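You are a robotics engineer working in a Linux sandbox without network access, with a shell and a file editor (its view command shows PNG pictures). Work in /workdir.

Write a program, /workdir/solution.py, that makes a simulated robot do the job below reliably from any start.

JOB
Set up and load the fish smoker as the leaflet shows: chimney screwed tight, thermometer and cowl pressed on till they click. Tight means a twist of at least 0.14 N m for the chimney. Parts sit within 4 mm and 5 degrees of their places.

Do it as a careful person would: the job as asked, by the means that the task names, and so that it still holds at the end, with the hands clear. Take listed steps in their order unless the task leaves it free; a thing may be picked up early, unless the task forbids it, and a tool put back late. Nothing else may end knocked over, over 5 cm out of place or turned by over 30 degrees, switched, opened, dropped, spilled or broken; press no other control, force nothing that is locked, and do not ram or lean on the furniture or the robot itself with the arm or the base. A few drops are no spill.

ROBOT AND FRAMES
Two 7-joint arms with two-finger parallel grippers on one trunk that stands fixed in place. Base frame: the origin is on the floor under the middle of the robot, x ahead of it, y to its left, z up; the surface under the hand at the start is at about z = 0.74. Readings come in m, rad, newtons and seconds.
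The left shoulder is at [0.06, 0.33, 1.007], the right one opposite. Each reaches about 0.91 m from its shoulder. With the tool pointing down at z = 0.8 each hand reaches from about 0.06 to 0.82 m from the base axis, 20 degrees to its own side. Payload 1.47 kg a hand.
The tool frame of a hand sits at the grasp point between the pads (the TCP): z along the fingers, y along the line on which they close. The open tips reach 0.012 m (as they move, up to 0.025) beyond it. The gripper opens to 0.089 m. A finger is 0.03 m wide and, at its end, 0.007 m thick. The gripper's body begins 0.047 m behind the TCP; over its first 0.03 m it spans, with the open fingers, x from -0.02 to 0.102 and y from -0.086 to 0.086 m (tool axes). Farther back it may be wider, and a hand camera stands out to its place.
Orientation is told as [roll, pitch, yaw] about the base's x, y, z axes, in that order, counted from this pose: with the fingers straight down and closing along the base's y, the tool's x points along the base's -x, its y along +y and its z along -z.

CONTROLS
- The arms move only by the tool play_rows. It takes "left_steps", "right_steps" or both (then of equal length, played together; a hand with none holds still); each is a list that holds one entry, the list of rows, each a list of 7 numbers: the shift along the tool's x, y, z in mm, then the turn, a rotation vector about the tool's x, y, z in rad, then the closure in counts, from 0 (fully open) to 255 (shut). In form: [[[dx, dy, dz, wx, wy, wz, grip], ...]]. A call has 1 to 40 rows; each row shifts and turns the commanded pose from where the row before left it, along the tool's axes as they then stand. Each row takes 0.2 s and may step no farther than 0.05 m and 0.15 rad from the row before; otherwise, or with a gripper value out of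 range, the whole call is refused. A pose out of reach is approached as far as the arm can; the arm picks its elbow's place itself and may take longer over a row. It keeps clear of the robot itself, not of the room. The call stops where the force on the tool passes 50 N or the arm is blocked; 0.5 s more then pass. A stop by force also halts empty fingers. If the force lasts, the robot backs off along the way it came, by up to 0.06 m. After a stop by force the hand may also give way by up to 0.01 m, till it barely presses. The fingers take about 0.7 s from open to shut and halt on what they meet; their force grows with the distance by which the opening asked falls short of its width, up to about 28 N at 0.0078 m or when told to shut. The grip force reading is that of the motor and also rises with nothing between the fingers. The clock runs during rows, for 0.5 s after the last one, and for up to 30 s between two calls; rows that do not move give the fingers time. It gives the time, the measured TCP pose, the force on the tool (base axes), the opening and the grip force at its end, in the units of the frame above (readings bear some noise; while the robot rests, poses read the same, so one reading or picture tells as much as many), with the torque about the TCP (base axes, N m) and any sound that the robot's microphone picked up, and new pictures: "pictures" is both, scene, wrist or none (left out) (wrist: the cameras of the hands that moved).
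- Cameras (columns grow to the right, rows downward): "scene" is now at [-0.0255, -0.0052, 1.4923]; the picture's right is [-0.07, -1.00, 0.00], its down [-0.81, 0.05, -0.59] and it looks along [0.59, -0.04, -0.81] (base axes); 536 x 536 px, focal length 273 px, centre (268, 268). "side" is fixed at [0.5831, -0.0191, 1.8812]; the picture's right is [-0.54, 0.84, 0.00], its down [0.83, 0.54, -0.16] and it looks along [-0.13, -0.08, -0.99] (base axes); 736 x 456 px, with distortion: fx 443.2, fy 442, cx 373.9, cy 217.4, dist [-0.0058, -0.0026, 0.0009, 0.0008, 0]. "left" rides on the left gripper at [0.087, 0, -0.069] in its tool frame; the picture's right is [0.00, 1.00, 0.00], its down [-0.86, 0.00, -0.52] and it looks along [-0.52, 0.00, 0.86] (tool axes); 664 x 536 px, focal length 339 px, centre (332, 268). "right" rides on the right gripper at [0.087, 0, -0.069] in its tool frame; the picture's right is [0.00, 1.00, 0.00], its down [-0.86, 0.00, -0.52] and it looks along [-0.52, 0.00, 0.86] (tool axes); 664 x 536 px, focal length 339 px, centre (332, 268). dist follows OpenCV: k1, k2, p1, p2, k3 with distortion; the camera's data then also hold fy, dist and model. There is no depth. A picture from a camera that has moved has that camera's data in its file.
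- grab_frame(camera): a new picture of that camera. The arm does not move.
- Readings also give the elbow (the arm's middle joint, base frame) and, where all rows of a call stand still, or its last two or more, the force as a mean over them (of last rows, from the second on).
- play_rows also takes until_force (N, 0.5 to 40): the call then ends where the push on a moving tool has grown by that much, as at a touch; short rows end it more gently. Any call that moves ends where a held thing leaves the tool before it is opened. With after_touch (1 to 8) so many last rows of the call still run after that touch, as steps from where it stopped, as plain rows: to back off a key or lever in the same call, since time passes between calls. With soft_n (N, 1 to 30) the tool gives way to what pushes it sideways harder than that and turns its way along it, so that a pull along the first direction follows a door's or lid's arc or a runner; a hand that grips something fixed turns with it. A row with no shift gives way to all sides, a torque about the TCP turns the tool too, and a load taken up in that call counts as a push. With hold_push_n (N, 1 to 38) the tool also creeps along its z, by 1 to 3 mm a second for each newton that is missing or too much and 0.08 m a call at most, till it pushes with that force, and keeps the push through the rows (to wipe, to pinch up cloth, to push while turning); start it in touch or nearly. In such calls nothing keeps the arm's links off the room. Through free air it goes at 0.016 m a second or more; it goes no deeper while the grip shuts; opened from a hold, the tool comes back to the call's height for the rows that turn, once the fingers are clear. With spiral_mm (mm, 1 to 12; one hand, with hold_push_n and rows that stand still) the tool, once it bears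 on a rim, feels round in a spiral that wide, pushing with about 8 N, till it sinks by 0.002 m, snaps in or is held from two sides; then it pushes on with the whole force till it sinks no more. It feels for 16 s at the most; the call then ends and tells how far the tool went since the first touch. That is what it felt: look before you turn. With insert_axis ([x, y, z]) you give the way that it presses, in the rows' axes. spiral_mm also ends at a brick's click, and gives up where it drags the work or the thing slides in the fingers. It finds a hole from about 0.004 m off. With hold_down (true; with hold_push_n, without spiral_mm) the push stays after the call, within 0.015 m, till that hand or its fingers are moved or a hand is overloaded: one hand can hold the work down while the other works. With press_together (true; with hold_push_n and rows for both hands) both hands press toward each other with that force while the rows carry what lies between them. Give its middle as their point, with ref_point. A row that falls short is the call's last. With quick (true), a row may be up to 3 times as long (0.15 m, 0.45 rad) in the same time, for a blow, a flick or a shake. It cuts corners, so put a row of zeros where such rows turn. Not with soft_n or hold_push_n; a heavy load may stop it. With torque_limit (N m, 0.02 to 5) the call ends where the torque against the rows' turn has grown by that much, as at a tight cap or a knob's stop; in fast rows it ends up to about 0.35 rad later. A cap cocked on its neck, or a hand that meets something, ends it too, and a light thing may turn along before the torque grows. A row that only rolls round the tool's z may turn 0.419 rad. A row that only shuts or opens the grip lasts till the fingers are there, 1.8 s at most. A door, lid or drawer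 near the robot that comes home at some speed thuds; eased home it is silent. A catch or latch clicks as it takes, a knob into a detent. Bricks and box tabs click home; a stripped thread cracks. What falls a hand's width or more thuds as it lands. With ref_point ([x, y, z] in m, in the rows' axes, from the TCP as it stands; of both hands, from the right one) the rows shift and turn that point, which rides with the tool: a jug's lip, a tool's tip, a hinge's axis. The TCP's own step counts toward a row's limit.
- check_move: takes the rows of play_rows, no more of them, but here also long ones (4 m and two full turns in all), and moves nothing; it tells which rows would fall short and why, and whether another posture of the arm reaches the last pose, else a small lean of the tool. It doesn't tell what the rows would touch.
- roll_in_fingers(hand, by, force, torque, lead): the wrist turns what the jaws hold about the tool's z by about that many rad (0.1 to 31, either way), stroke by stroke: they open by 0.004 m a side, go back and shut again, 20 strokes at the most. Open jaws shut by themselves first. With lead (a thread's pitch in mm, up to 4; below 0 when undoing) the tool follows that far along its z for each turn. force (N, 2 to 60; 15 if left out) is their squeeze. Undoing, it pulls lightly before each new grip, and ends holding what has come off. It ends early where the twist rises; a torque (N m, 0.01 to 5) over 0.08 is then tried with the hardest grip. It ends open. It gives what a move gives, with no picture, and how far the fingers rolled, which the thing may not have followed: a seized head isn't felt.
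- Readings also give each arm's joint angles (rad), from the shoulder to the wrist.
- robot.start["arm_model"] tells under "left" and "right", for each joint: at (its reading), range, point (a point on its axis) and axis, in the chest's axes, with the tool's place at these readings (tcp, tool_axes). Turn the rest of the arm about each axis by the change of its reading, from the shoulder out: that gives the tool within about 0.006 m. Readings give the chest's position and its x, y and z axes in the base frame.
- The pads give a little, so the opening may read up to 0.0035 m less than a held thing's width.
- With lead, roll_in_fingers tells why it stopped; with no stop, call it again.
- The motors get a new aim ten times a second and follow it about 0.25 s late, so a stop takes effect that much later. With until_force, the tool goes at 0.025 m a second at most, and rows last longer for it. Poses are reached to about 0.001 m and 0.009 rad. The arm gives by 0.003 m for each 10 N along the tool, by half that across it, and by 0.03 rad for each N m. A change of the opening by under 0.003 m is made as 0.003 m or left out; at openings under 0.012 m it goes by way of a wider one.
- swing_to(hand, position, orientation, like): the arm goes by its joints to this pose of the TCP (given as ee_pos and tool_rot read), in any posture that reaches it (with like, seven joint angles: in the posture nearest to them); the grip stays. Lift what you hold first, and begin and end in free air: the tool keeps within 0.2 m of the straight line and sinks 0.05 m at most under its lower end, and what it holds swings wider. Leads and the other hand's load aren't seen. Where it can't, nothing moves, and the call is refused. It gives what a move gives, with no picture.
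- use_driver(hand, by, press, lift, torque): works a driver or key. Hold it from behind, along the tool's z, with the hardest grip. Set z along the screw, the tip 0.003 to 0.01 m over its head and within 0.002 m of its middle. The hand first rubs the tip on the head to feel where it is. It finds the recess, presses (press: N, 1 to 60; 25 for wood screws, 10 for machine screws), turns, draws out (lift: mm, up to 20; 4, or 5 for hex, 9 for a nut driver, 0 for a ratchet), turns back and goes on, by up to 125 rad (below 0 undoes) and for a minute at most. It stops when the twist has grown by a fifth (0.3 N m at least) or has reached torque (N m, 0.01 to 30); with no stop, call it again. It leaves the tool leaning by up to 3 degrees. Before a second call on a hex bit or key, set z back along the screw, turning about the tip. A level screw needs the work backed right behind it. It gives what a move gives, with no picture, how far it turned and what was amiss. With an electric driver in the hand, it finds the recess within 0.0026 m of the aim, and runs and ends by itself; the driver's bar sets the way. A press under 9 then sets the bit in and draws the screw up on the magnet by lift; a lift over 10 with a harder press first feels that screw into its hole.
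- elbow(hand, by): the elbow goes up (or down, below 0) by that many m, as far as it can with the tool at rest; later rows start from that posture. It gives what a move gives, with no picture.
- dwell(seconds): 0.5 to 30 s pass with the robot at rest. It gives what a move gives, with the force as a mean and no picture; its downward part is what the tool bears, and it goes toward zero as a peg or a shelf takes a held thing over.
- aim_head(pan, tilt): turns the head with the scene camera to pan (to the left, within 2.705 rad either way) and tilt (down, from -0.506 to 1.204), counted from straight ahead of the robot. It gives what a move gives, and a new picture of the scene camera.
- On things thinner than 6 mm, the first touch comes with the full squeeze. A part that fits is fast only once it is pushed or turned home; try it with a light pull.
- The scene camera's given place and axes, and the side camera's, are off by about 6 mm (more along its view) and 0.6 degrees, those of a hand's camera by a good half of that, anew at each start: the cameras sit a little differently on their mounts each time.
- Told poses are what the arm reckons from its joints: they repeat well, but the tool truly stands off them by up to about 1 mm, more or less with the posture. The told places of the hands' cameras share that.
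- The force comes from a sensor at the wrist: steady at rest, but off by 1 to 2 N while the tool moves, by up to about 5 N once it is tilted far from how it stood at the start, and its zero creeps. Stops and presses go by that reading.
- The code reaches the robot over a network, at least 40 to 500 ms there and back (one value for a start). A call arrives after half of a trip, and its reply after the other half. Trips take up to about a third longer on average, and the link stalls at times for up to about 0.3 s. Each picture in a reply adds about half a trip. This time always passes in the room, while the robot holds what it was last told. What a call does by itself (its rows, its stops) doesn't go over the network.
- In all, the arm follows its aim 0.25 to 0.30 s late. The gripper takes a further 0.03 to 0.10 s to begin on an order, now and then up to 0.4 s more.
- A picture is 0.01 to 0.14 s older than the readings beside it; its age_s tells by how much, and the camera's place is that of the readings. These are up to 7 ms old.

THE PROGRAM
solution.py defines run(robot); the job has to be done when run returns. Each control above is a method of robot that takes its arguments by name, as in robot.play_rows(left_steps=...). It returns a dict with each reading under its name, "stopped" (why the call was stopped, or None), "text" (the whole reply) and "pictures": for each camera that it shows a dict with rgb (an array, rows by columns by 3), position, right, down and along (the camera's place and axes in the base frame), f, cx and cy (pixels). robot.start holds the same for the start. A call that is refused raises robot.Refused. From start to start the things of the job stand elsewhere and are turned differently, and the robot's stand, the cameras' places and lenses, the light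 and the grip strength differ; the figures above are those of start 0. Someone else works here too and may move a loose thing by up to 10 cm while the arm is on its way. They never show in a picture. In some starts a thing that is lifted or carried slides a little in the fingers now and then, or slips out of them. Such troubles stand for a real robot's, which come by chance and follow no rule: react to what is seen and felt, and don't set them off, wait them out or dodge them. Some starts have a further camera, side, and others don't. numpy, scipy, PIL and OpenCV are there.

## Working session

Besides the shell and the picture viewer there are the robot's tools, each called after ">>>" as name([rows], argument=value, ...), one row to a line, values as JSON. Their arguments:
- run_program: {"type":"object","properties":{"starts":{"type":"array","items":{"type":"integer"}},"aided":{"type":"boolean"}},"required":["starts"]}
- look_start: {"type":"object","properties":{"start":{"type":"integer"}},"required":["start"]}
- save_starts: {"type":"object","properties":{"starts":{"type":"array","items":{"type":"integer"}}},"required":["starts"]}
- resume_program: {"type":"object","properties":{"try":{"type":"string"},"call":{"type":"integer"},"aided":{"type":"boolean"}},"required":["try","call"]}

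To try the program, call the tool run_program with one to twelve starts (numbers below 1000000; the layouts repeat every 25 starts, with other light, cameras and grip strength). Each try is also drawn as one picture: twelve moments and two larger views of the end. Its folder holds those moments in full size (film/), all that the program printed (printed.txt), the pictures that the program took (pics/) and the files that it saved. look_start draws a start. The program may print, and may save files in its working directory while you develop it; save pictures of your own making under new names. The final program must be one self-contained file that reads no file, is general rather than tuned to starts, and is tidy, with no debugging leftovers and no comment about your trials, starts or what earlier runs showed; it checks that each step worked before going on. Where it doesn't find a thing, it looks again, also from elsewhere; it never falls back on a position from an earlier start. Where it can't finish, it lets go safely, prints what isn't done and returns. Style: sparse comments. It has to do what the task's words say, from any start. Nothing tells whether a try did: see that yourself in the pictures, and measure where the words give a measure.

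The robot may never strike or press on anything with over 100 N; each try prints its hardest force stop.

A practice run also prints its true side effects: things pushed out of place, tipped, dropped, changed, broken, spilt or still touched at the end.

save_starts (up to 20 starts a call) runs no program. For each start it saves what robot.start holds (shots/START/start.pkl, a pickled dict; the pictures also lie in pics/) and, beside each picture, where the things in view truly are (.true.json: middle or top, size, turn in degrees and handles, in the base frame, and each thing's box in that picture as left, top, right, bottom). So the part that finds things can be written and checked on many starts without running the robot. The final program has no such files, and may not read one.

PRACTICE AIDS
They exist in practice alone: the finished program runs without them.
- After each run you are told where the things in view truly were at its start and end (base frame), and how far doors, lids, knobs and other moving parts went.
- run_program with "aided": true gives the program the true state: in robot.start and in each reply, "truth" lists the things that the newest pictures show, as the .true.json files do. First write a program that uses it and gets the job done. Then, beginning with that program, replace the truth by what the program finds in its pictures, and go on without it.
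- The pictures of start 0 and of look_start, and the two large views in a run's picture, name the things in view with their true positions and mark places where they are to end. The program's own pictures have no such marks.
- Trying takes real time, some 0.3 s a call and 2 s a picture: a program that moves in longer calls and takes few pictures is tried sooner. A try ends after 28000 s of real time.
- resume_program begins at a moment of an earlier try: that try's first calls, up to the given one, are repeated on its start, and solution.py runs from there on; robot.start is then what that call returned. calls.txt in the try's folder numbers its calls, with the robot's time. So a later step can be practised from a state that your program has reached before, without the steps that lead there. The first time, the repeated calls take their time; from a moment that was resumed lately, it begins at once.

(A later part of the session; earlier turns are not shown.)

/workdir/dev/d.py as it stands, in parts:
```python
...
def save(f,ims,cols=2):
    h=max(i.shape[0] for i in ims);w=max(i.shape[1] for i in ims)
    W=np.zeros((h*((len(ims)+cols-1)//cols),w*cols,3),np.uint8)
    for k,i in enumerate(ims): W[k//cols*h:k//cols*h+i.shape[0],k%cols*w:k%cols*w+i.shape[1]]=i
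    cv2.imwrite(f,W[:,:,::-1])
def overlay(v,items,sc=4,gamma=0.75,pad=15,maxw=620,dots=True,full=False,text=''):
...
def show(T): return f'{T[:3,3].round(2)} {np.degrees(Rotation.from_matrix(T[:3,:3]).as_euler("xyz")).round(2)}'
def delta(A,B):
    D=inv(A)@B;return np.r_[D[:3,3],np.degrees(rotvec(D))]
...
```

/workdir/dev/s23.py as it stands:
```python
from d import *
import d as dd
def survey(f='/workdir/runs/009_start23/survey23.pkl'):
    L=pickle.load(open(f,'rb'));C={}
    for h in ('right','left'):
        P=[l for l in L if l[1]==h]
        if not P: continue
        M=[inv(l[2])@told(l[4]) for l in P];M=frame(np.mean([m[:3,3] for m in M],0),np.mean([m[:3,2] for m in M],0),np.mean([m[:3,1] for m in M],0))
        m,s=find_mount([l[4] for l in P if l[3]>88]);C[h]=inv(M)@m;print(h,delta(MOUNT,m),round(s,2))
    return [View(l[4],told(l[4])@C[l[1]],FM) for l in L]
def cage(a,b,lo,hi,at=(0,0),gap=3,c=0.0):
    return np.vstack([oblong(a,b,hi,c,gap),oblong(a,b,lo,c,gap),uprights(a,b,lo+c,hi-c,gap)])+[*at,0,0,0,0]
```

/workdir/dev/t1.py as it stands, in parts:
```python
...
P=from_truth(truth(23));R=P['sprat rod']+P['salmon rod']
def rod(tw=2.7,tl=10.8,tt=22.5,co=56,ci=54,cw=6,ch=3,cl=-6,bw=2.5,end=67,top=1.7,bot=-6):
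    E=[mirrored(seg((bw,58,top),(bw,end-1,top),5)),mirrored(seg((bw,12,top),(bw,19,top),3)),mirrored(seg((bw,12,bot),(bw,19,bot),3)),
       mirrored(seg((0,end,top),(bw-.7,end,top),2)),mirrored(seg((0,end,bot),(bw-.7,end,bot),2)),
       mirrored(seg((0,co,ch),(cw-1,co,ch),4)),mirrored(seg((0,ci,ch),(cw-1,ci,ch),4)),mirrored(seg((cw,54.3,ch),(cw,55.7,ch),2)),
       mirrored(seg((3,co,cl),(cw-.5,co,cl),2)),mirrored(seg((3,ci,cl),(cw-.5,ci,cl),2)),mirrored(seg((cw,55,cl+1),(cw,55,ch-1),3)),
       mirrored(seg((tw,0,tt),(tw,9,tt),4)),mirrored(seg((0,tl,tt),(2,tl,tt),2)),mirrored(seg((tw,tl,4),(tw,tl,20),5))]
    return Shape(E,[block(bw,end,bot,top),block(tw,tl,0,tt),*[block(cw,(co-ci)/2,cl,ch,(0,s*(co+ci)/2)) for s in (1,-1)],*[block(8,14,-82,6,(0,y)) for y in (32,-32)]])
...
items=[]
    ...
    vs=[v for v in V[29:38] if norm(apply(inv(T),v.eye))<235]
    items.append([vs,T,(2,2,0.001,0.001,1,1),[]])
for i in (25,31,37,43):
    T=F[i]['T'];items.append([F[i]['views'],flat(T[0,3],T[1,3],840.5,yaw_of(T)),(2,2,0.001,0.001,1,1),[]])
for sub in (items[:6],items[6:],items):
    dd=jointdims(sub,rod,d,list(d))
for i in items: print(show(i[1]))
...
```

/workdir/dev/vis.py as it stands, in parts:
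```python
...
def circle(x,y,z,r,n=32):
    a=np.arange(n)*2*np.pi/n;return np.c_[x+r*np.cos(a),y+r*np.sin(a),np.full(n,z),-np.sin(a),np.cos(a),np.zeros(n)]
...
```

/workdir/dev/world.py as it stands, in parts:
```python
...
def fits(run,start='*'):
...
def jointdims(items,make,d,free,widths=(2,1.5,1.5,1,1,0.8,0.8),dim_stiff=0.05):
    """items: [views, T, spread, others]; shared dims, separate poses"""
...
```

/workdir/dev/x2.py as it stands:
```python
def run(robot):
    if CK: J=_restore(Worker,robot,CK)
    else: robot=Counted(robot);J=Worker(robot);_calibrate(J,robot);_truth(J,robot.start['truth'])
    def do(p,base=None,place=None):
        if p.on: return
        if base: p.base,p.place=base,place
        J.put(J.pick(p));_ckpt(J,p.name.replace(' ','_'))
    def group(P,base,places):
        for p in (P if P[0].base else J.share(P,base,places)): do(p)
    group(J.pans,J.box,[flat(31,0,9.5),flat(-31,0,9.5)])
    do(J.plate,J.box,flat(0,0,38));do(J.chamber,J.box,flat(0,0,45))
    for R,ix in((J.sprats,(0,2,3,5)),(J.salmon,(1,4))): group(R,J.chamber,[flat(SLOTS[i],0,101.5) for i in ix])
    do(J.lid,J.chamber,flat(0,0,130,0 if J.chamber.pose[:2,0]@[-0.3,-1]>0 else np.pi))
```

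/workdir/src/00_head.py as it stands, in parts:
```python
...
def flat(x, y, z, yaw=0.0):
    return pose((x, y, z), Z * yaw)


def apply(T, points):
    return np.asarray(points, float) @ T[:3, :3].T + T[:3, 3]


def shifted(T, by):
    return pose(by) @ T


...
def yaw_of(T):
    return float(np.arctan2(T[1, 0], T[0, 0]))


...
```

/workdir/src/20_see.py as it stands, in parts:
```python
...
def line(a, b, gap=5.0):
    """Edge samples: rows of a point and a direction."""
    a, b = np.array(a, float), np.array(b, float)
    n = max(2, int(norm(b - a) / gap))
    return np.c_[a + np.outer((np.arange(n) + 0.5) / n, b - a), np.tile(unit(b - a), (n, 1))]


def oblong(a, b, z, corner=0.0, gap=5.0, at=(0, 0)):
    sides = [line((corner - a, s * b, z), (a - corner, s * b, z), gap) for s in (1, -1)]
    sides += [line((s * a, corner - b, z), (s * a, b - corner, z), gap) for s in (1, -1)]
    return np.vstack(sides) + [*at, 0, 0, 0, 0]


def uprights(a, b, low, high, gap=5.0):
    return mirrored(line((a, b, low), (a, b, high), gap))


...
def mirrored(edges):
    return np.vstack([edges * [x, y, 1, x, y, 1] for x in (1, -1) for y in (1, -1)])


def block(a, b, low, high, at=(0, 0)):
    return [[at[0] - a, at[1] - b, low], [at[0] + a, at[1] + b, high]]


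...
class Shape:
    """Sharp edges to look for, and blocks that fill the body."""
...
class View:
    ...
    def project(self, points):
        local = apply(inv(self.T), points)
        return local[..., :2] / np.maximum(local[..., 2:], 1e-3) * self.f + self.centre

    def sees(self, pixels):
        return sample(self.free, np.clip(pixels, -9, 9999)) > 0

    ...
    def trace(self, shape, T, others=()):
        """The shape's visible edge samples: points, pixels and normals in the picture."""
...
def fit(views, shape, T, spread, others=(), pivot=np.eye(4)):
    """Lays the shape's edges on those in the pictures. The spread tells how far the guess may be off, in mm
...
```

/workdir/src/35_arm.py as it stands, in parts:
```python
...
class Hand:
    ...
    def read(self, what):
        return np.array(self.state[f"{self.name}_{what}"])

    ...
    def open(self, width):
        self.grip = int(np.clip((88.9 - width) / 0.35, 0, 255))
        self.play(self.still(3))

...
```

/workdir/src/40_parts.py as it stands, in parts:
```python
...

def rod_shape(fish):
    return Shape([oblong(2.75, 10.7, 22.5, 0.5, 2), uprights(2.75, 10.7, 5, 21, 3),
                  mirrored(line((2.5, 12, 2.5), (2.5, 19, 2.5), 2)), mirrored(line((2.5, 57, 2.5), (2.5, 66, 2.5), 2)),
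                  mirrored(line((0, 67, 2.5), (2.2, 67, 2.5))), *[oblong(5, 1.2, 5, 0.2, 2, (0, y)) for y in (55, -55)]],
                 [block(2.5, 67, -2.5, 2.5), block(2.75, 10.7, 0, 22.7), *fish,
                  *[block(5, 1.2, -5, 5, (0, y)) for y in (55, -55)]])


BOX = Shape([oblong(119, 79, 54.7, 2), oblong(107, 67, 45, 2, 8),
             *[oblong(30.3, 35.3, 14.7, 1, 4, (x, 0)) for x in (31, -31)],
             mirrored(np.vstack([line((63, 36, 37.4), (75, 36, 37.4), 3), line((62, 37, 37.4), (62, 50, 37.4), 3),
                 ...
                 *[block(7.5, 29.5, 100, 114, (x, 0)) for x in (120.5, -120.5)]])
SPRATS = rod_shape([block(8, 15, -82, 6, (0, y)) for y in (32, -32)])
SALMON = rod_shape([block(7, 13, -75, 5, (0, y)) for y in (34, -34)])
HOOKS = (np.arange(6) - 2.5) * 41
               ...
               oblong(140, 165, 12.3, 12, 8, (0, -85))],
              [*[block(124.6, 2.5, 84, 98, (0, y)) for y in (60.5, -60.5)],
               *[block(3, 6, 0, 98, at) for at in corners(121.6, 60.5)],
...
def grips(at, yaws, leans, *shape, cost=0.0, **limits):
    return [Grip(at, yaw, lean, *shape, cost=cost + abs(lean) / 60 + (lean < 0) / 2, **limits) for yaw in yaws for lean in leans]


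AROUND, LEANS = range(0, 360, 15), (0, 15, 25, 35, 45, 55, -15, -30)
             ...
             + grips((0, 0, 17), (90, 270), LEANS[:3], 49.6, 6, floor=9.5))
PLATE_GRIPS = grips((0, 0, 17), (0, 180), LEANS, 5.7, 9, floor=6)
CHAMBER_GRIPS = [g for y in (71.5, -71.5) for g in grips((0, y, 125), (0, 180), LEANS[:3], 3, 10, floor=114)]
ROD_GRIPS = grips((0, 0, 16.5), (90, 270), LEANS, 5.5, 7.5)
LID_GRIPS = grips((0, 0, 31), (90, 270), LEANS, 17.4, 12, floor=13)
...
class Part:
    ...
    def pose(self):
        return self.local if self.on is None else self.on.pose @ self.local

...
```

View /tmp/a.png

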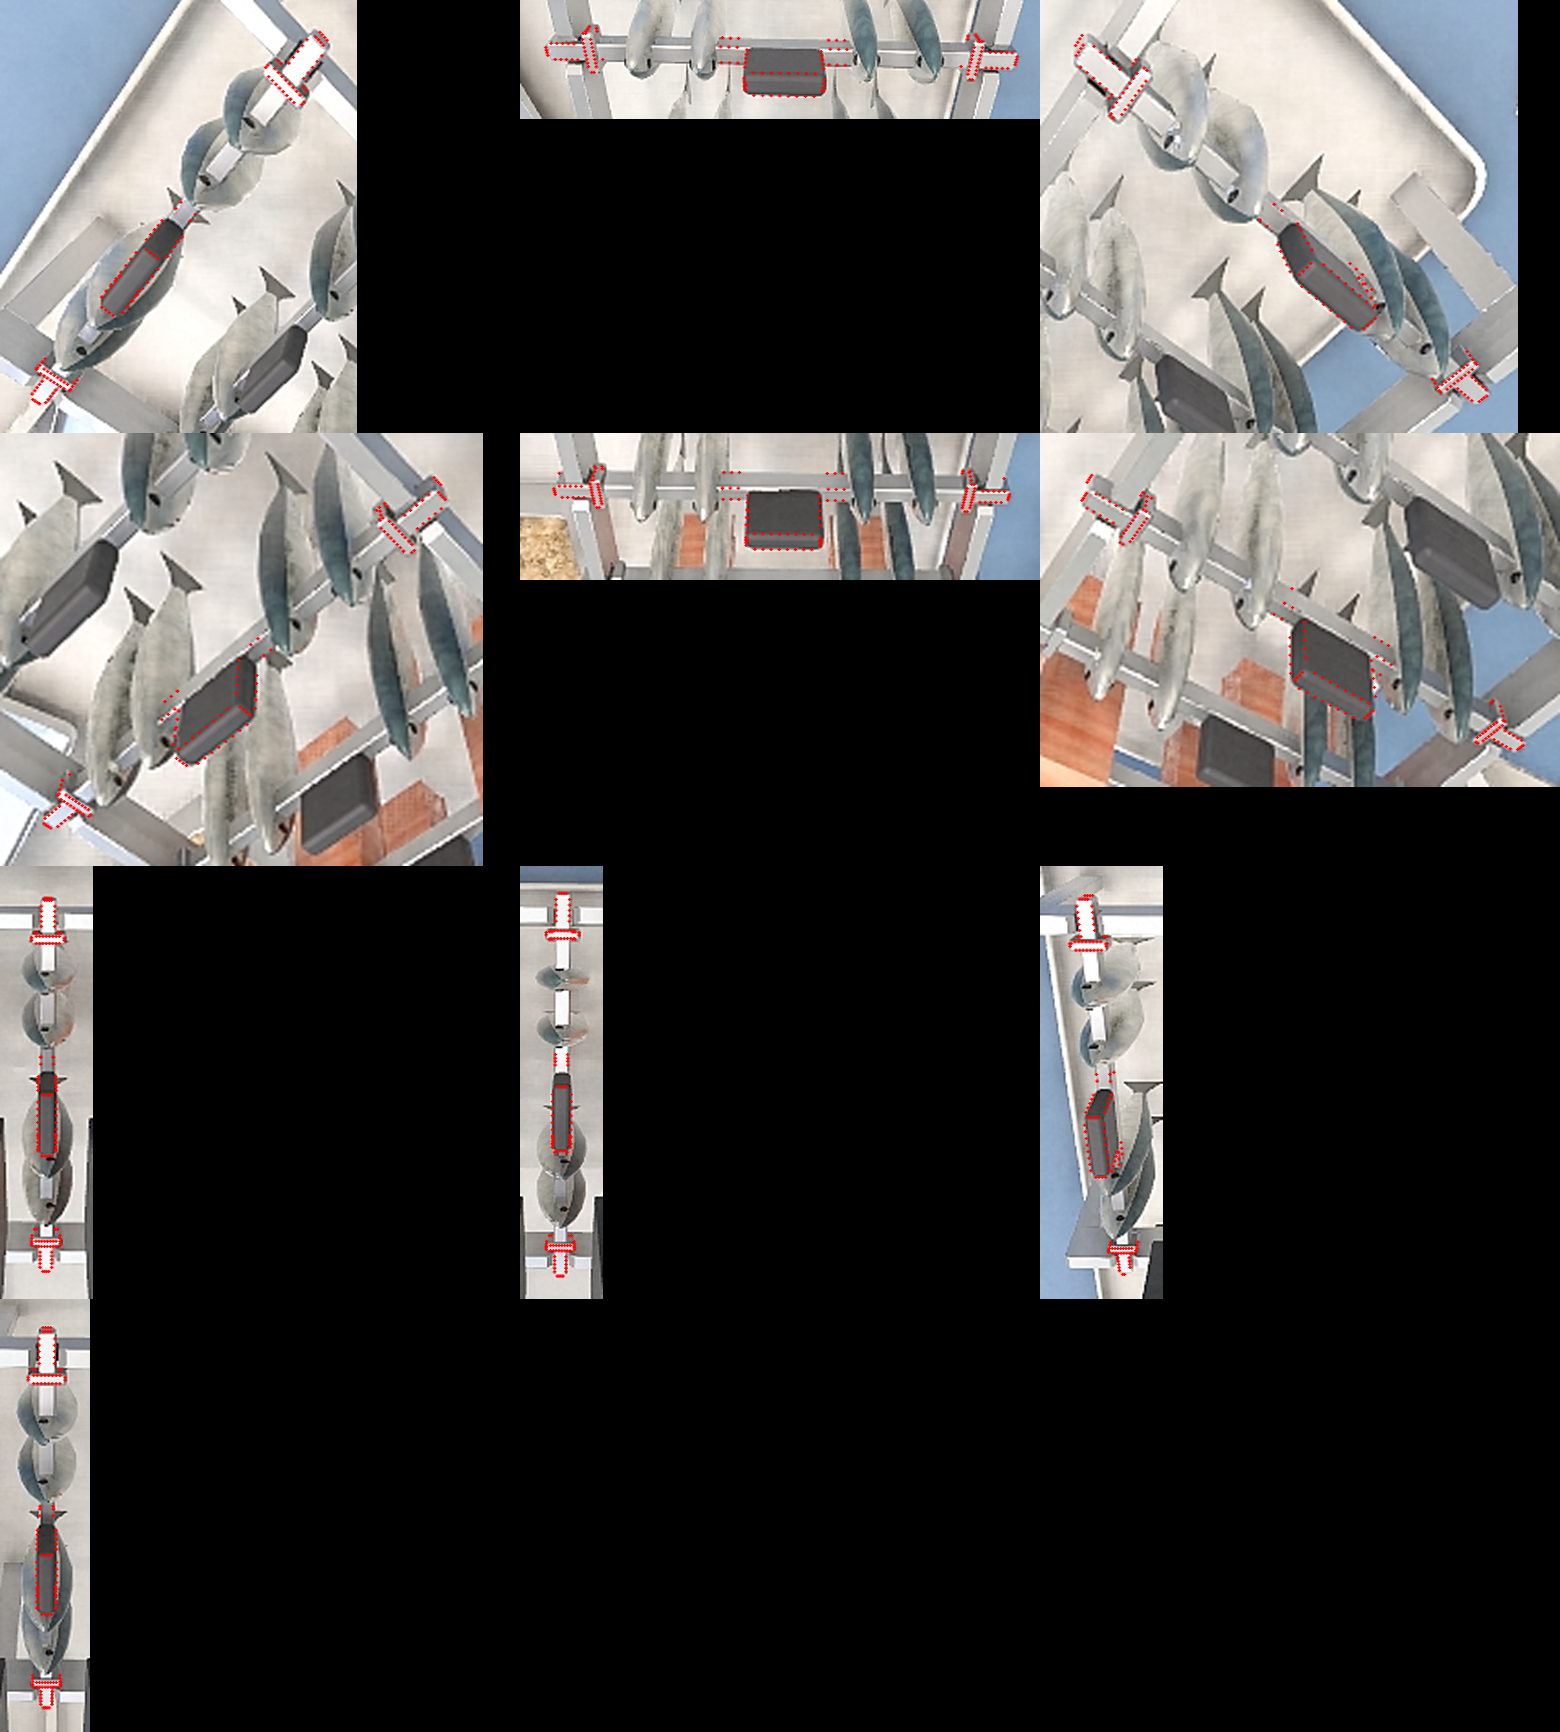

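```bash
cd /workdir/dev && python - <<'E'
s=open('t1.py').read()
s=s.replace("tw=2.7,tl=10.8,tt=22.5,co=56,ci=54,cw=6,ch=3,cl=-6,bw=2.5,end=67,top=1.7,bot=-6","tw=2.9,tl=10.3,tt=24,co=56,ci=54,cw=5.3,ch=3.5,cl=-3.5,bw=2.2,end=67,top=2.5,bot=-2.5")
s=s.replace("items.append([vs,T,(2,2,0.001,0.001,1,1),[]])","items.append([vs,shifted(T,(1,-.6,-2)),(2,2,0.5,0.001,1,1),[]])").replace("840.5,yaw_of(T)),(2,2,0.001,0.001,1,1)","837,yaw_of(T)),(2,2,0.5,0.001,1,1)")
s=s.replace("jointdims(sub,rod,d,list(d))","jointdims(sub,rod,d,[k for k in d if k!='top'],widths=(1.3,1,1,1,.8,.8))")
s=s[:s.index("save(")]+"""
ims=[]
for i in (items[0],items[2],items[4],items[9]):
    for v in i[0][:3]:
        for y in (-58,58):
            c=v.project(apply(i[1],(0,y,0)));
            if not v.sees(c[None])[0]: continue
            x0,y0=(c-24).astype(int);im=cv2.resize(v.rgb[max(y0,0):y0+48,max(x0,0):x0+48],None,fx=7,fy=7,interpolation=cv2.INTER_CUBIC)
            for q in (v.trace(S,i[1])[1]-[max(x0,0),max(y0,0)]+.5)*7-.5: cv2.circle(im,tuple(np.round(q).astype(int)),1,(255,0,0),-1)
            ims.append(im)
save('/tmp/a.png',ims[:20],5)
"""
open('t1.py','w').write(s)
E
python t1.py
```

```text
right [-0.87  1.02 -1.06  0.03 -0.19  0.2 ] 0.85
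left [ 1.85  0.29 -5.2  -0.25  0.29  0.27] 0.88
score 0.575 med 0.45 {'tw': 2.77, 'tl': 10.57, 'tt': 23.38, 'co': 55.82, 'ci': 53.47, 'cw': 5.21, 'ch': 3.39, 'cl': -4.17, 'bw': 2.21, 'end': 66.98, 'bot': -4.95}
score 0.726 med 0.26 {'tw': 2.93, 'tl': 9.94, 'tt': 23.74, 'co': 56.16, 'ci': 54.05, 'cw': 5.06, 'ch': 3.25, 'cl': -6.96, 'bw': 1.99, 'end': 66.98, 'bot': -8.73}
score 0.622 med 0.37 {'tw': 2.88, 'tl': 10.56, 'tt': 23.3, 'co': 55.73, 'ci': 53.49, 'cw': 5.09, 'ch': 3.43, 'cl': -4.49, 'bw': 2.08, 'end': 66.59, 'bot': -5.5}
[531.5  311.17 839.21] [  0.     0.08 -86.15]
[534.28 270.37 839.19] [  0.    -0.77 -86.16]
[537.02 229.62 839.22] [  0.    -1.04 -86.21]
[539.4  188.95 839.52] [ -0.     2.01 -86.04]
[542.21 148.27 839.52] [ -0.01   1.78 -86.1 ]
[544.99 107.54 839.38] [ -0.     0.81 -86.14]
[604.48 183.49 838.49] [  0.     0.5  -89.87]
[604.16 224.33 838.1 ] [ -0.     0.16 -89.83]
[603.97 265.49 838.2 ] [  0.     0.36 -89.84]
[603.87 306.27 838.17] [  0.     0.65 -89.84]
```

View /tmp/a.png

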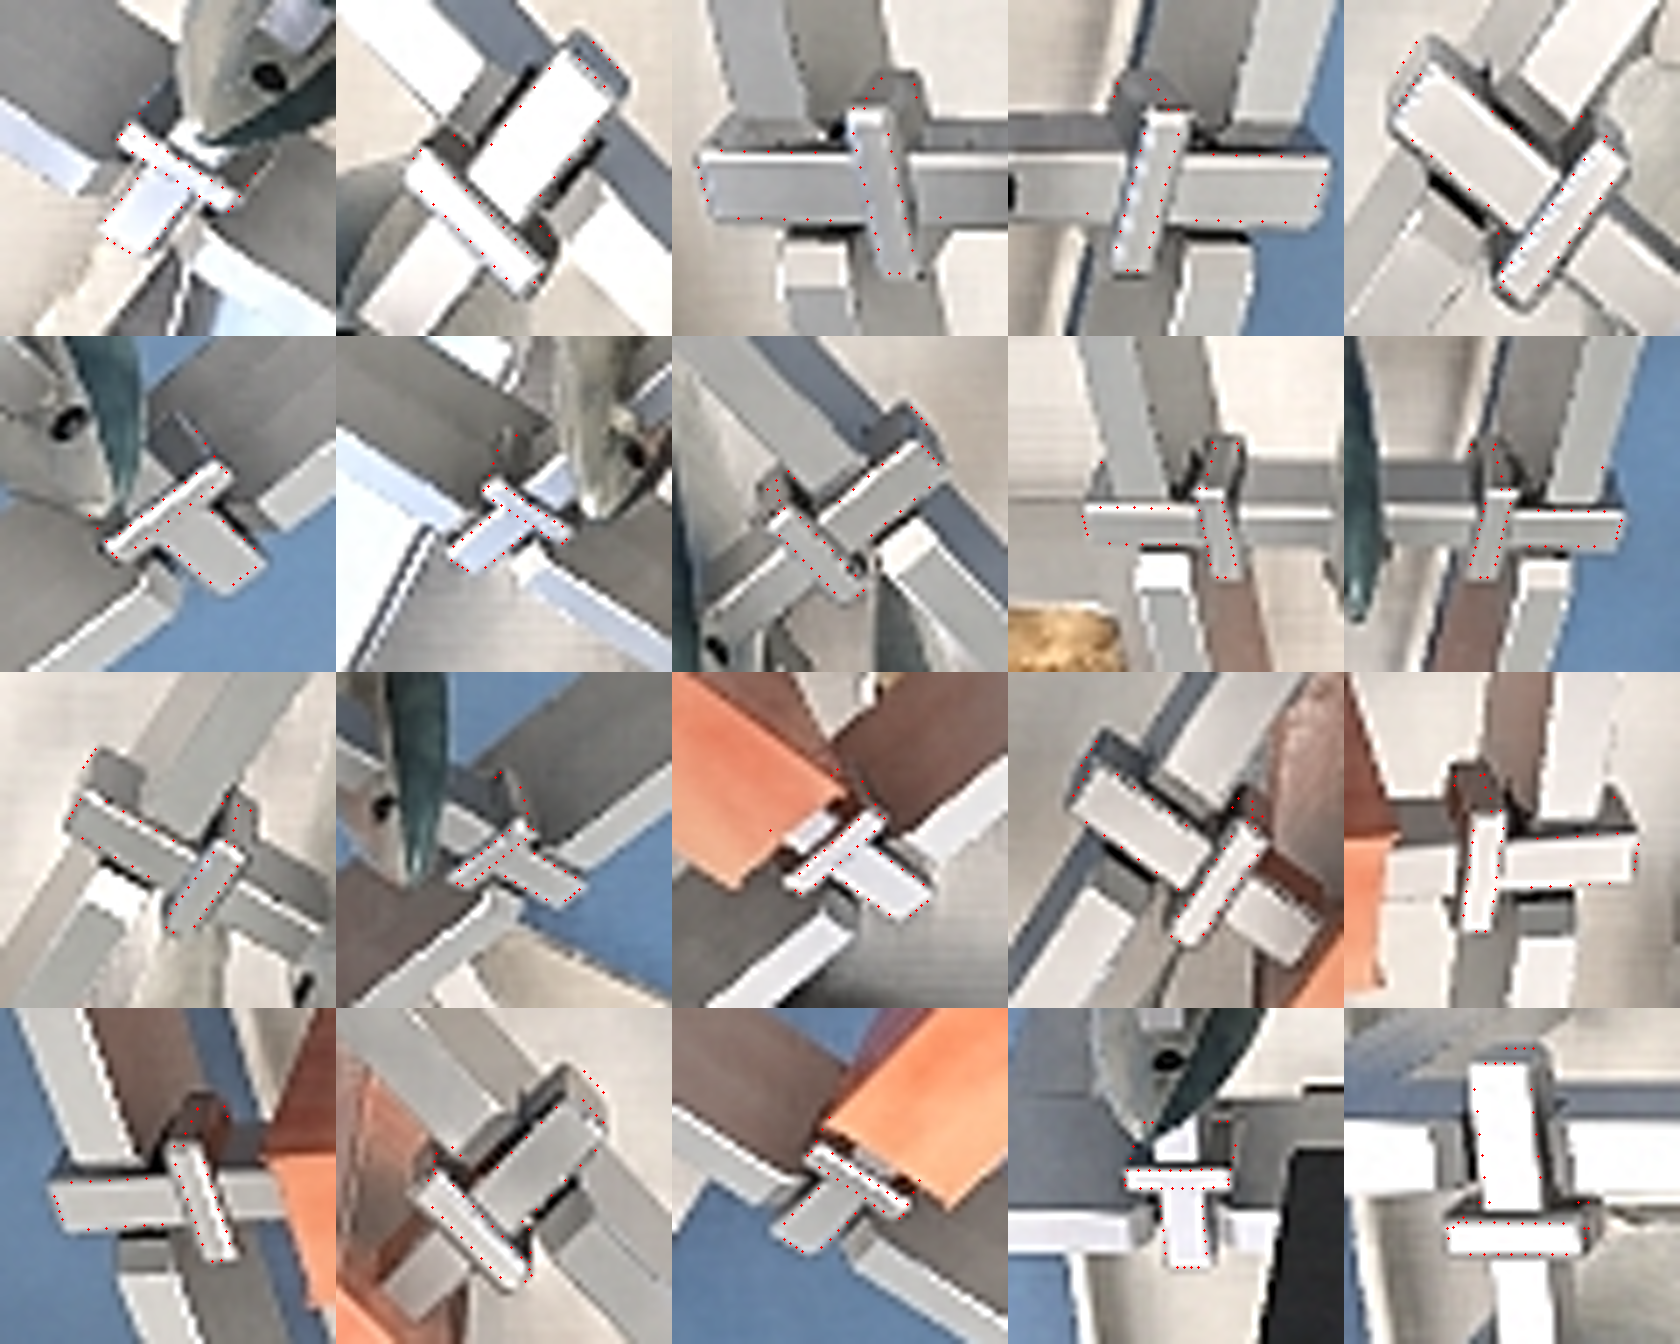

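```bash
cd /workdir && python - <<'E'
s=open('src/40_parts.py').read()
a=s.index("def rod_shape");b=s.index("BOX = ")
s=s[:a]+'''def rod_shape(fish):
    ends = [line((0, 66.9, z), (1.8, 66.9, z), 0.6) for z in (3.7, -3.8)]
    ends += [line((2.2, 57.5, 3.7), (2.2, 66, 3.7), 1.6), line((2.2, 12, 3.7), (2.2, 19, 3.7), 2.3)]
    return Shape([oblong(2.85, 10.4, 24.6, 1, 2), uprights(2.85, 10.4, 6, 22, 3), mirrored(np.vstack(ends)),
                  *[oblong(5.2, 1.1, 4.6, 0.4, 1.2, (0, y)) for y in (55, -55)]],
                 [block(2.3, 67, -3.9, 3.8), block(2.9, 10.6, 0, 24.8), *fish,
                  *[block(5.3, 1.15, -4.8, 4.7, (0, y)) for y in (55, -55)]])


'''+s[b:]
s=s.replace("block(8, 15, -82, 6, (0, y))","block(8, 15, -80, 8, (0, y))").replace("block(7, 13, -75, 5, (0, y))","block(7, 13, -73, 7, (0, y))")
s=s.replace("ROD_GRIPS = grips((0, 0, 16.5), (90, 270), LEANS, 5.5, 7.5)","ROD_GRIPS = grips((0, 0, 18), (90, 270), LEANS, 6, 7.5)")
s=s.replace("LEANS, 5.7, 9, floor=6)","LEANS, 8, 9, floor=6)")
s=s.replace("block(124.6, 2.5, 84, 98,","block(124.6, 2.5, 84, 94,")
open('src/40_parts.py','w').write(s)
for f in('dev/world.py','dev/dbg.py'):
    s=open(f).read().replace('840.5','838');open(f,'w').write(s)
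s=open('dev/x2.py').read().replace('101.5','103');open('dev/x2.py','w').write(s)
E
cd dev; cat > t1.py <<'E'
from world import *
F=fits(14,10)
ims=[]
for i0 in (25,31,37,43):
    f=F[i0];T=f['T'];T0=flat(T[0,3],T[1,3],838,yaw_of(T))
    T1,s=fit(f['views'],SPRATS,T0,(4,4,1.5,.3,2,2));print(i0,show(T1),round(s,2))
    T1,s=fit(f['views'],SPRATS,T0,(4,4,.3,.1,2,2));print(i0,show(T1),round(s,2))
    # nominal pose in the hand: the old prior moved by the change of the stand fit
    g=F[i0+1];L=inv(g['views'][0].T)@g['T0']@inv(T)@T1
    for j in (i0+1,i0+3):
        v=F[j]['views'];P=v[0].T@L
        for sp in ((.15,5,5,6,.5,.4),(.15,4,3,3,.5,.4)):
            T2,s=fit(v,SPRATS,P,sp,pivot=pose((0,0,18)));print('   ',j,delta(P,T2),round(s,2))
        ims.append(overlay(v[0],[(SPRATS,T2)],sc=3,maxw=900,pad=25))
save('/tmp/a.png',ims,8)
E
python t1.py
```

```text
25 [604.09 183.45 836.22] [  0.09   0.36 -89.92] 0.78
25 [604.12 183.45 836.46] [  0.13   0.37 -89.92] 0.77
    26 [ 0.2   0.29  2.81  2.14 -0.3  -0.34] 0.75
    26 [ 0.13  0.32  3.15  2.26 -0.23 -0.31] 0.77
    28 [ 0.1   0.05  1.17  0.73 -0.13 -0.23] 0.77
    28 [ 0.1   0.05  1.16  0.71 -0.13 -0.23] 0.77
31 [603.81 224.43 836.02] [  0.25   0.38 -89.87] 0.78
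31 [604.45 224.44 837.12] [  0.17   0.42 -89.85] 0.73
    32 [ 0.11 -0.86 -1.97  0.17 -0.19 -0.08] 0.73
    32 [ 0.32 -0.33  1.88  3.15 -0.49 -0.25] 0.75
    34 [ 0.09 -0.68 -0.9   1.08 -0.13 -0.1 ] 0.69
    34 [ 0.1  -0.69 -0.95  1.03 -0.14 -0.08] 0.7
37 [603.49 265.61 836.32] [  0.25   0.67 -89.92] 0.71
37 [603.64 265.6  836.68] [  0.25   0.71 -89.89] 0.71
    38 [ 0.27  0.92  3.07  1.27 -0.4  -0.3 ] 0.72
    38 [ 0.27  0.91  3.06  1.26 -0.39 -0.3 ] 0.72
    40 [ 0.1  -1.96  2.19 -6.59 -0.19 -0.27] 0.57
    40 [ 0.27 -3.28 -4.84 -3.38 -0.41 -0.15] 0.61
43 [603.63 306.33 836.8 ] [  0.59   0.78 -89.88] 0.74
43 [603.59 306.34 836.68] [  0.38   0.8  -89.84] 0.74
    44 [ 0.32 -0.53 -2.67  0.11 -0.51 -0.01] 0.69
    44 [ 0.32 -0.52 -2.65  0.13 -0.51 -0.01] 0.69
    46 [ 0.16 -1.53  0.06 -5.56 -0.25 -0.48] 0.62
    46 [ 0.61 -1.7  -3.94 -2.25 -0.95 -0.08] 0.63
```

View /tmp/a.png

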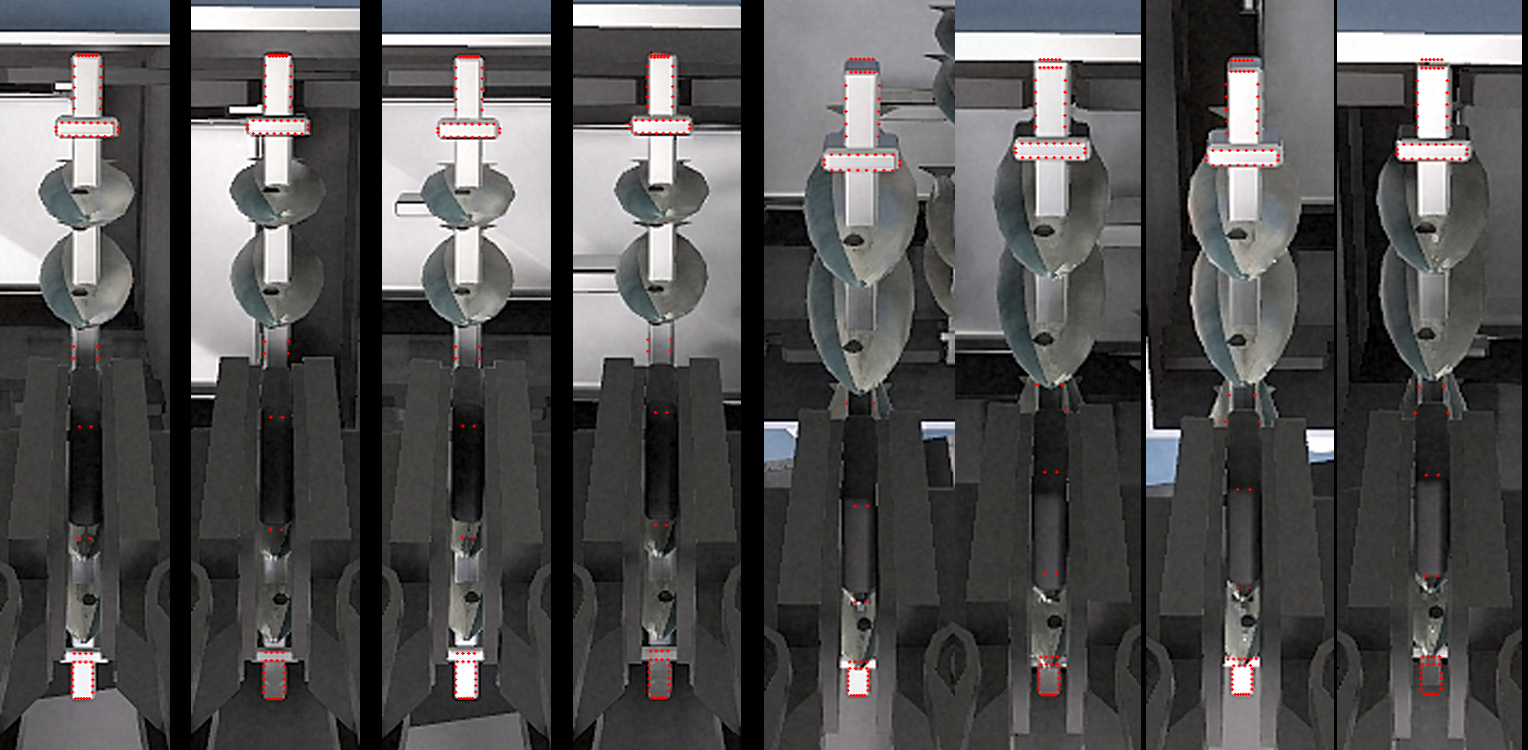

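```bash
cd /workdir; grep -E "held|grip|down" runs/014_start10/printed.txt | head -24; echo; grep -E "held|grip|down" runs/013_start10/printed.txt | head; echo; cat runs/014_start23/printed.txt | head -40
```

```text
33 grip pan right 50.0 27.1 lean 0 [-0.2 -0.2  0.2] [ 0.5  0.8  0.4  1.4 -0.4  0.9 -2.1]
41 2 held pan [-0.   1.   0.2 -0.2 -0.2  0.1] 0.79
43 4 held pan [-0.  -0.1 -0.1 -0.1  0.3 -0.2] 0.86
48 down pan [1.  0.7 0.7] [0.5 0.2 0.9] stopped in row 15 (right hand): the forc
68 grip pan right 60.0 27.0 lean 1 [0.2 0.2 0.2] [ 0.7  0.6  0.3  1.9 -0.2  0.7 -0.5]
75 8 held pan [ 0.5 -0.1  0.2 -0.5 -1.5 -0.2] 0.79
77 10 held pan [-0.4  0.1  0.3  0.   0.3  0. ] 0.8
82 down pan [1.1 0.3 0.5] [0.3 0.2 0.5] stopped in row 14 (right hand): the forc
104 grip plate right 8.0 27.2 lean 15 [-0.9  1.1  2.3] [ 0.8  1.   0.4  1.3 -0.3  0.7 -0.1]
109 14 held plate [-0.7 -0.1  1.9 -0.3  0.2  0.1] 0.68
111 16 held plate [ 0. -0.  0.  0. -0.  0.] 0.69
116 down plate [1.5 0.2 0.8] [ 0.5  0.  -0.6] stopped in row 14 (right hand): the forc
138 grip chamber right 2.8 24.5 lean 0 [ 0.3 -0.1 -0.1] [-0.3  0.2  0.1  2.1 -0.   0.9  1.4]
146 20 held chamber [-0.1 -2.  -1.7 -1.   0.4  0.1] 0.56
148 22 held chamber [ 0.  -0.3  0.3 -0.2 -0.2 -0.1] 0.48
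153 down chamber [ 0.1  0.  -0.1] [ 0.1  0.3 -3.9] stopped in row 14 (right hand): the forc
181 grip sprat left 6.0 26.0 lean 17 [0.2 0.2 0.7] [-0.1  0.3  0.4  2.1 -0.4  0.5  0.5]
186 26 held sprat [ 0.1 -0.7 -0.1 -1.2 -0.1 -0. ] 0.71
188 28 held sprat [-0.  -0.2 -1.1 -0.9  0.  -0.1] 0.68
194 down sprat [-0.2  0.1  1.7] [0.1 0.6 0.6] stopped in row 15 (left hand): the force
214 grip sprat left 6.0 26.9 lean 17 [0.3 1.1 0.8] [-0.3  0.2  0.5  2.2 -0.3  0.5  0.5]
218 32 held sprat [-0.1 -1.  -2.5 -2.1  0.1  0.1] 0.71
221 34 held sprat [-0.  -0.2 -0.9 -0.6 -0.   0. ] 0.7
226 down sprat [ 0.6 -0.7  1.3] [0.3 0.1 0.4] stopped in row 14 (left hand): the force

32 grip pan right 50.0 26.7 lean 1 [0.1 0.2 0.1] [ 0.5  0.8  0.4  1.4 -0.4  0.9 -2.1]
39 2 held pan [-0.1 -0.3 -4.9 -0.3 -0.1  0.1] 0.7
42 4 held pan [ 0.   0.4 -0.2  0.8 -0.  -0. ] 0.84
47 down pan [0.8 0.8 0.7] [0.4 0.3 0.2] stopped in row 15 (right hand): the forc
67 grip pan right 60.0 27.0 lean 1 [0.3 0.  0.4] [ 0.7  0.6  0.3  1.9 -0.2  0.7 -0.5]
74 8 held pan [ 1.1  0.1 -0.1  0.  -1.6 -0.1] 0.76
76 10 held pan [-0.3  0.   0.2  0.1  0.2  0. ] 0.78
81 down pan [1.  0.5 0.6] [-0.1  0.3  0.7] stopped in row 15 (right hand): the forc
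103 grip plate right 8.0 27.3 lean 15 [ 0.2  0.7 -0.2] [ 0.8  1.   0.4  1.3 -0.3  0.7 -0.2]
108 14 held plate [ 1.4  0.   1.5 -0.2  0.3  0. ] 0.71

left [ 1.9  0.3 -5.3 -0.2  0.3  0.3] 0.82
right [-0.8  0.9 -1.  -0.  -0.2  0.2] 0.84
27 1 fit pan [-1.6  0.5 -1.1  0.3 -0.1 -0.2] 0.59
37 grip pan right 49.9 25.5 lean 0 [-0.6 -0.8  2.5] [ 0.6  0.6  0.4  1.8 -0.3  0.8 -2.1]
45 2 held pan [ 0.1 -0.5  0.8  0.2  0.  -0.1] 0.74
45 3 fit box [-1.3  0.1 -0.2  0.1  0.2  0.3] 0.69
48 4 held pan [-0.   0.   0.   0.1 -0.1 -0.1] 0.83
48 5 fit box [-0.1 -0.1 -0.3  0.1  0.2 -0. ] 0.69
53 down pan [0.1 0.4 0.6] [-0.4  0.   0.6] stopped in row 14 (right hand): the forc
57 6 fit pan [ 0.1 -0.9  0.4  0.1 -0.3 -0.1] 0.7
57 misfit pan [1.4 0.6]
66 7 fit pan [-1.7 -0.9  1.4 -1.7  0.9 -1. ] 0.62
77 grip pan right 60.5 25.8 lean 2 [-0.1 -0.2  0.1] [ 0.7  0.5  0.3  2.  -0.2  0.7 -0.5]
80 8 held pan [ 1.   0.4 -0.   0.7 -2.  -0.6] 0.68
80 9 fit box [ 0.8  0.5 -0.3 -0.1 -0.  -0.1] 0.78
83 10 held pan [-0.2  0.   0.1 -0.2  0.1 -0.2] 0.72
83 11 fit box [-0.1 -0.1 -0.3 -0.4 -0.   0. ] 0.71
88 down pan [0.8 0.3 1.4] [ 0.  -0.2  0.4] stopped in row 13 (right hand): the forc
92 12 fit pan [-1.2 -0.5  0.3  0.4  0.6  0.9] 0.71
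92 misfit pan [2.2 0.8]
101 13 fit plate [-1.   0.6 -0.1 -0.9  0.7 -0.4] 0.71
111 grip plate right 8.2 25.5 lean 1 [-0.1 -0.3  0. ] [ 1.   0.8  0.1  1.5 -0.1  0.9  0.8]
Traceback (most recent call last):
  File "solution.py", line 1048, in run
    do(J.plate,J.box,flat(0,0,38));do(J.chamber,J.box,flat(0,0,45))
    ~~^^^^^^^^^^^^^^^^^^^^^^^^^^^^
  File "solution.py", line 1044, in do
    J.put(J.pick(p));_ckpt(J,p.name.replace(' ','_'))
          ~~~~~~^^^
  File "solution.py", line 918, in pick
    self.grasp(hand, part, grip)
    ~~~~~~~~~~^^^^^^^^^^^^^^^^^^
  File "solution.py", line 898, in grasp
    raise Missing(part)
<run_path>.Missing: the drip plate is not where it was
```

```bash
cd /workdir && python - <<'E'
s=open('src/40_parts.py').read()
s=s.replace('''    ends = [line((0, 66.9, z), (1.8, 66.9, z), 0.6) for z in (3.7, -3.8)]
''','''    ends = [line((0, y, z), (1.8, y, z), 0.45) for y, z in ((66.9, 3.7), (66.9, -3.8), (10.4, 24.6), (10.8, 3.9))]
''')
open('src/40_parts.py','w').write(s)
E
cd dev; cat > t1.py <<'E'
from world import *
F=fits(14,10)
ims=[]
for i0 in (25,31,37,43):
    f=F[i0];T=f['T'];T0=flat(T[0,3],T[1,3],838,yaw_of(T))
    T1,s=fit(f['views'],SPRATS,T0,(4,4,1.5,.3,2,2));print(i0,show(T1),round(s,2))
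    g=F[i0+1];L=inv(g['views'][0].T)@g['T0']@inv(T)@T1
    for j in (i0+1,i0+3):
        v=F[j]['views'];P=v[0].T@L
        T3,s=fit(v,SPRATS,P,(.3,1.2,.5,.3,.5,.4),pivot=pose((0,0,18)));print('   ',j,delta(P,T3),round(s,2),'in chamber',show(inv(F[j+1]['T'])@T3))
        for off in ((0,0,0),(0,0,5),(0,3,3),(0,-4,0)):
            Q=P@pose(off)
            T2,s=fit(v,SPRATS,Q,(.3,1.2,.5,.3,.5,.4),pivot=pose((0,0,18)));T4,s4=fit(v,SPRATS,Q,(.3,5,6,4,.5,.4),pivot=pose((0,0,18)))
            print('         ',off,round(s,2),round(s4,2),delta(T3,T4))
        ims.append(overlay(v[0],[(SPRATS,T3)],sc=3,maxw=900,pad=25))
save('/tmp/a.png',ims,8)
E
python t1.py
```

```text
25 [604.07 183.45 836.7 ] [  0.6    0.36 -89.91] 0.73
    26 [ 0.24  0.47  0.62 -0.38 -0.13 -0.35] 0.57 in chamber [-79.23   0.82 226.7 ] [ -1.86   0.29 179.91]
          (0, 0, 0) 0.57 0.57 [-0.01 -0.61 -0.83 -0.22  0.02 -0.02]
          (0, 0, 5) 0.5 0.56 [ 0.   -0.04 -0.06 -0.03 -0.    0.  ]
          (0, 3, 3) 0.59 0.57 [-0.01 -0.61 -0.83 -0.22  0.01 -0.01]
          (0, -4, 0) 0.38 0.56 [-0.19 -0.6  -0.82 -0.22  0.08  0.14]
    28 [ 0.1   0.1   0.94  0.28 -0.02 -0.23] 0.62 in chamber [-80.51   0.01 115.84] [   0.24    0.47 -179.86]
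          (0, 0, 0) 0.62 0.64 [-0.    0.02  0.37  0.35 -0.01 -0.  ]
          (0, 0, 5) 0.43 0.64 [ 0.01  0.02  0.39  0.36 -0.02 -0.01]
          (0, 3, 3) 0.47 0.64 [-0.01  0.02  0.38  0.36 -0.04  0.  ]
          (0, -4, 0) 0.38 0.64 [-0.01  0.02  0.38  0.36 -0.04  0.  ]
31 [603.8  224.43 836.23] [  0.52   0.38 -89.88] 0.75
    32 [ 0.44 -0.19 -1.01 -0.12 -0.23 -0.35] 0.62 in chamber [-16.51   2.35 222.99] [ -2.09   1.45 179.51]
          (0, 0, 0) 0.62 0.63 [-0.35 -0.04 -0.14 -0.1   0.11  0.29]
          (0, 0, 5) 0.48 0.63 [-0.35 -0.03 -0.12 -0.09  0.12  0.29]
          (0, 3, 3) 0.56 0.63 [-0.35 -0.03 -0.12 -0.09  0.12  0.29]
          (0, -4, 0) 0.28 0.63 [-0.36 -0.03 -0.14 -0.1   0.12  0.29]
    34 [ 0.06  0.01  0.17  0.83 -0.04 -0.03] 0.61 in chamber [-15.48   0.35 116.23] [   0.83    0.85 -179.62]
          (0, 0, 0) 0.61 0.65 [ 0.29  0.03  0.22  0.21 -0.15 -0.25]
          (0, 0, 5) 0.44 0.62 [ 0.22  0.02  0.17  0.16 -0.11 -0.19]
          (0, 3, 3) 0.43 0.6 [-0.01  0.03  0.19  0.17  0.01 -0.01]
          (0, -4, 0) 0.26 0.6 [-0.02  0.03  0.2   0.18  0.02  0.01]
37 [603.48 265.62 836.37] [  0.31   0.71 -89.93] 0.66
    38 [ 0.26 -0.42  0.6  -0.32 -0.13 -0.24] 0.55 in chamber [ 17.14   0.99 229.04] [ -1.55   0.86 179.79]
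          (0, 0, 0) 0.55 0.64 [ 0.02  1.47  2.74  1.49 -0.02 -0.02]
          (0, 0, 5) 0.53 0.64 [ 0.02  1.46  2.74  1.48 -0.02 -0.02]
          (0, 3, 3) 0.46 0.64 [ 0.03  1.47  2.74  1.49 -0.05 -0.03]
          (0, -4, 0) 0.44 0.64 [ 0.01  1.46  2.74  1.48 -0.01 -0.02]
    40 [ 0.3  -0.64  0.2  -0.61 -0.18 -0.16] 0.52 in chamber [ 16.17  -0.82 118.41] [   1.53    1.4  -179.87]
          (0, 0, 0) 0.52 0.48 [-0.03 -0.36  3.06 -3.69  0.05 -0.01]
          (0, 0, 5) 0.48 0.46 [-0.06 -0.37  3.05 -3.69  0.05 -0.01]
          (0, 3, 3) 0.44 0.47 [-0.03 -0.36  3.08 -3.68  0.07 -0.01]
          (0, -4, 0) 0.42 0.46 [-0.06 -0.34  3.09 -3.69  0.06 -0.  ]
43 [603.61 306.33 836.8 ] [  0.61   0.77 -89.88] 0.71
    44 [ 0.22  0.25 -1.34  0.61 -0.18  0.07] 0.57 in chamber [ 81.     1.14 225.61] [  -0.83    1.18 -179.9 ]
          (0, 0, 0) 0.57 0.56 [ 0.02 -0.3  -0.54 -0.23 -0.05 -0.01]
          (0, 0, 5) 0.46 0.63 [ 0.27 -0.23 -0.4  -0.14 -0.15 -0.25]
          (0, 3, 3) 0.45 0.61 [ 0.25  0.46  1.03  0.61 -0.14 -0.24]
          (0, -4, 0) 0.19 0.63 [ 0.26 -0.66 -1.1  -0.54 -0.23 -0.23]
    46 [ 0.61  0.62  0.05  0.35 -0.28 -0.05] 0.48 in chamber [ 80.42   0.89 115.02] [  -0.87    1.6  -179.68]
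          (0, 0, 0) 0.48 0.52 [-0.05 -1.78 -1.59 -3.16 -0.07  0.03]
          (0, 0, 5) 0.31 0.52 [-0.02 -1.78 -1.58 -3.16 -0.13  0.06]
          (0, 3, 3) 0.33 0.51 [-0.05 -1.77 -1.57 -3.15 -0.08  0.03]
          (0, -4, 0) 0.29 0.52 [-0.02 -1.78 -1.59 -3.16 -0.12  0.06]
```

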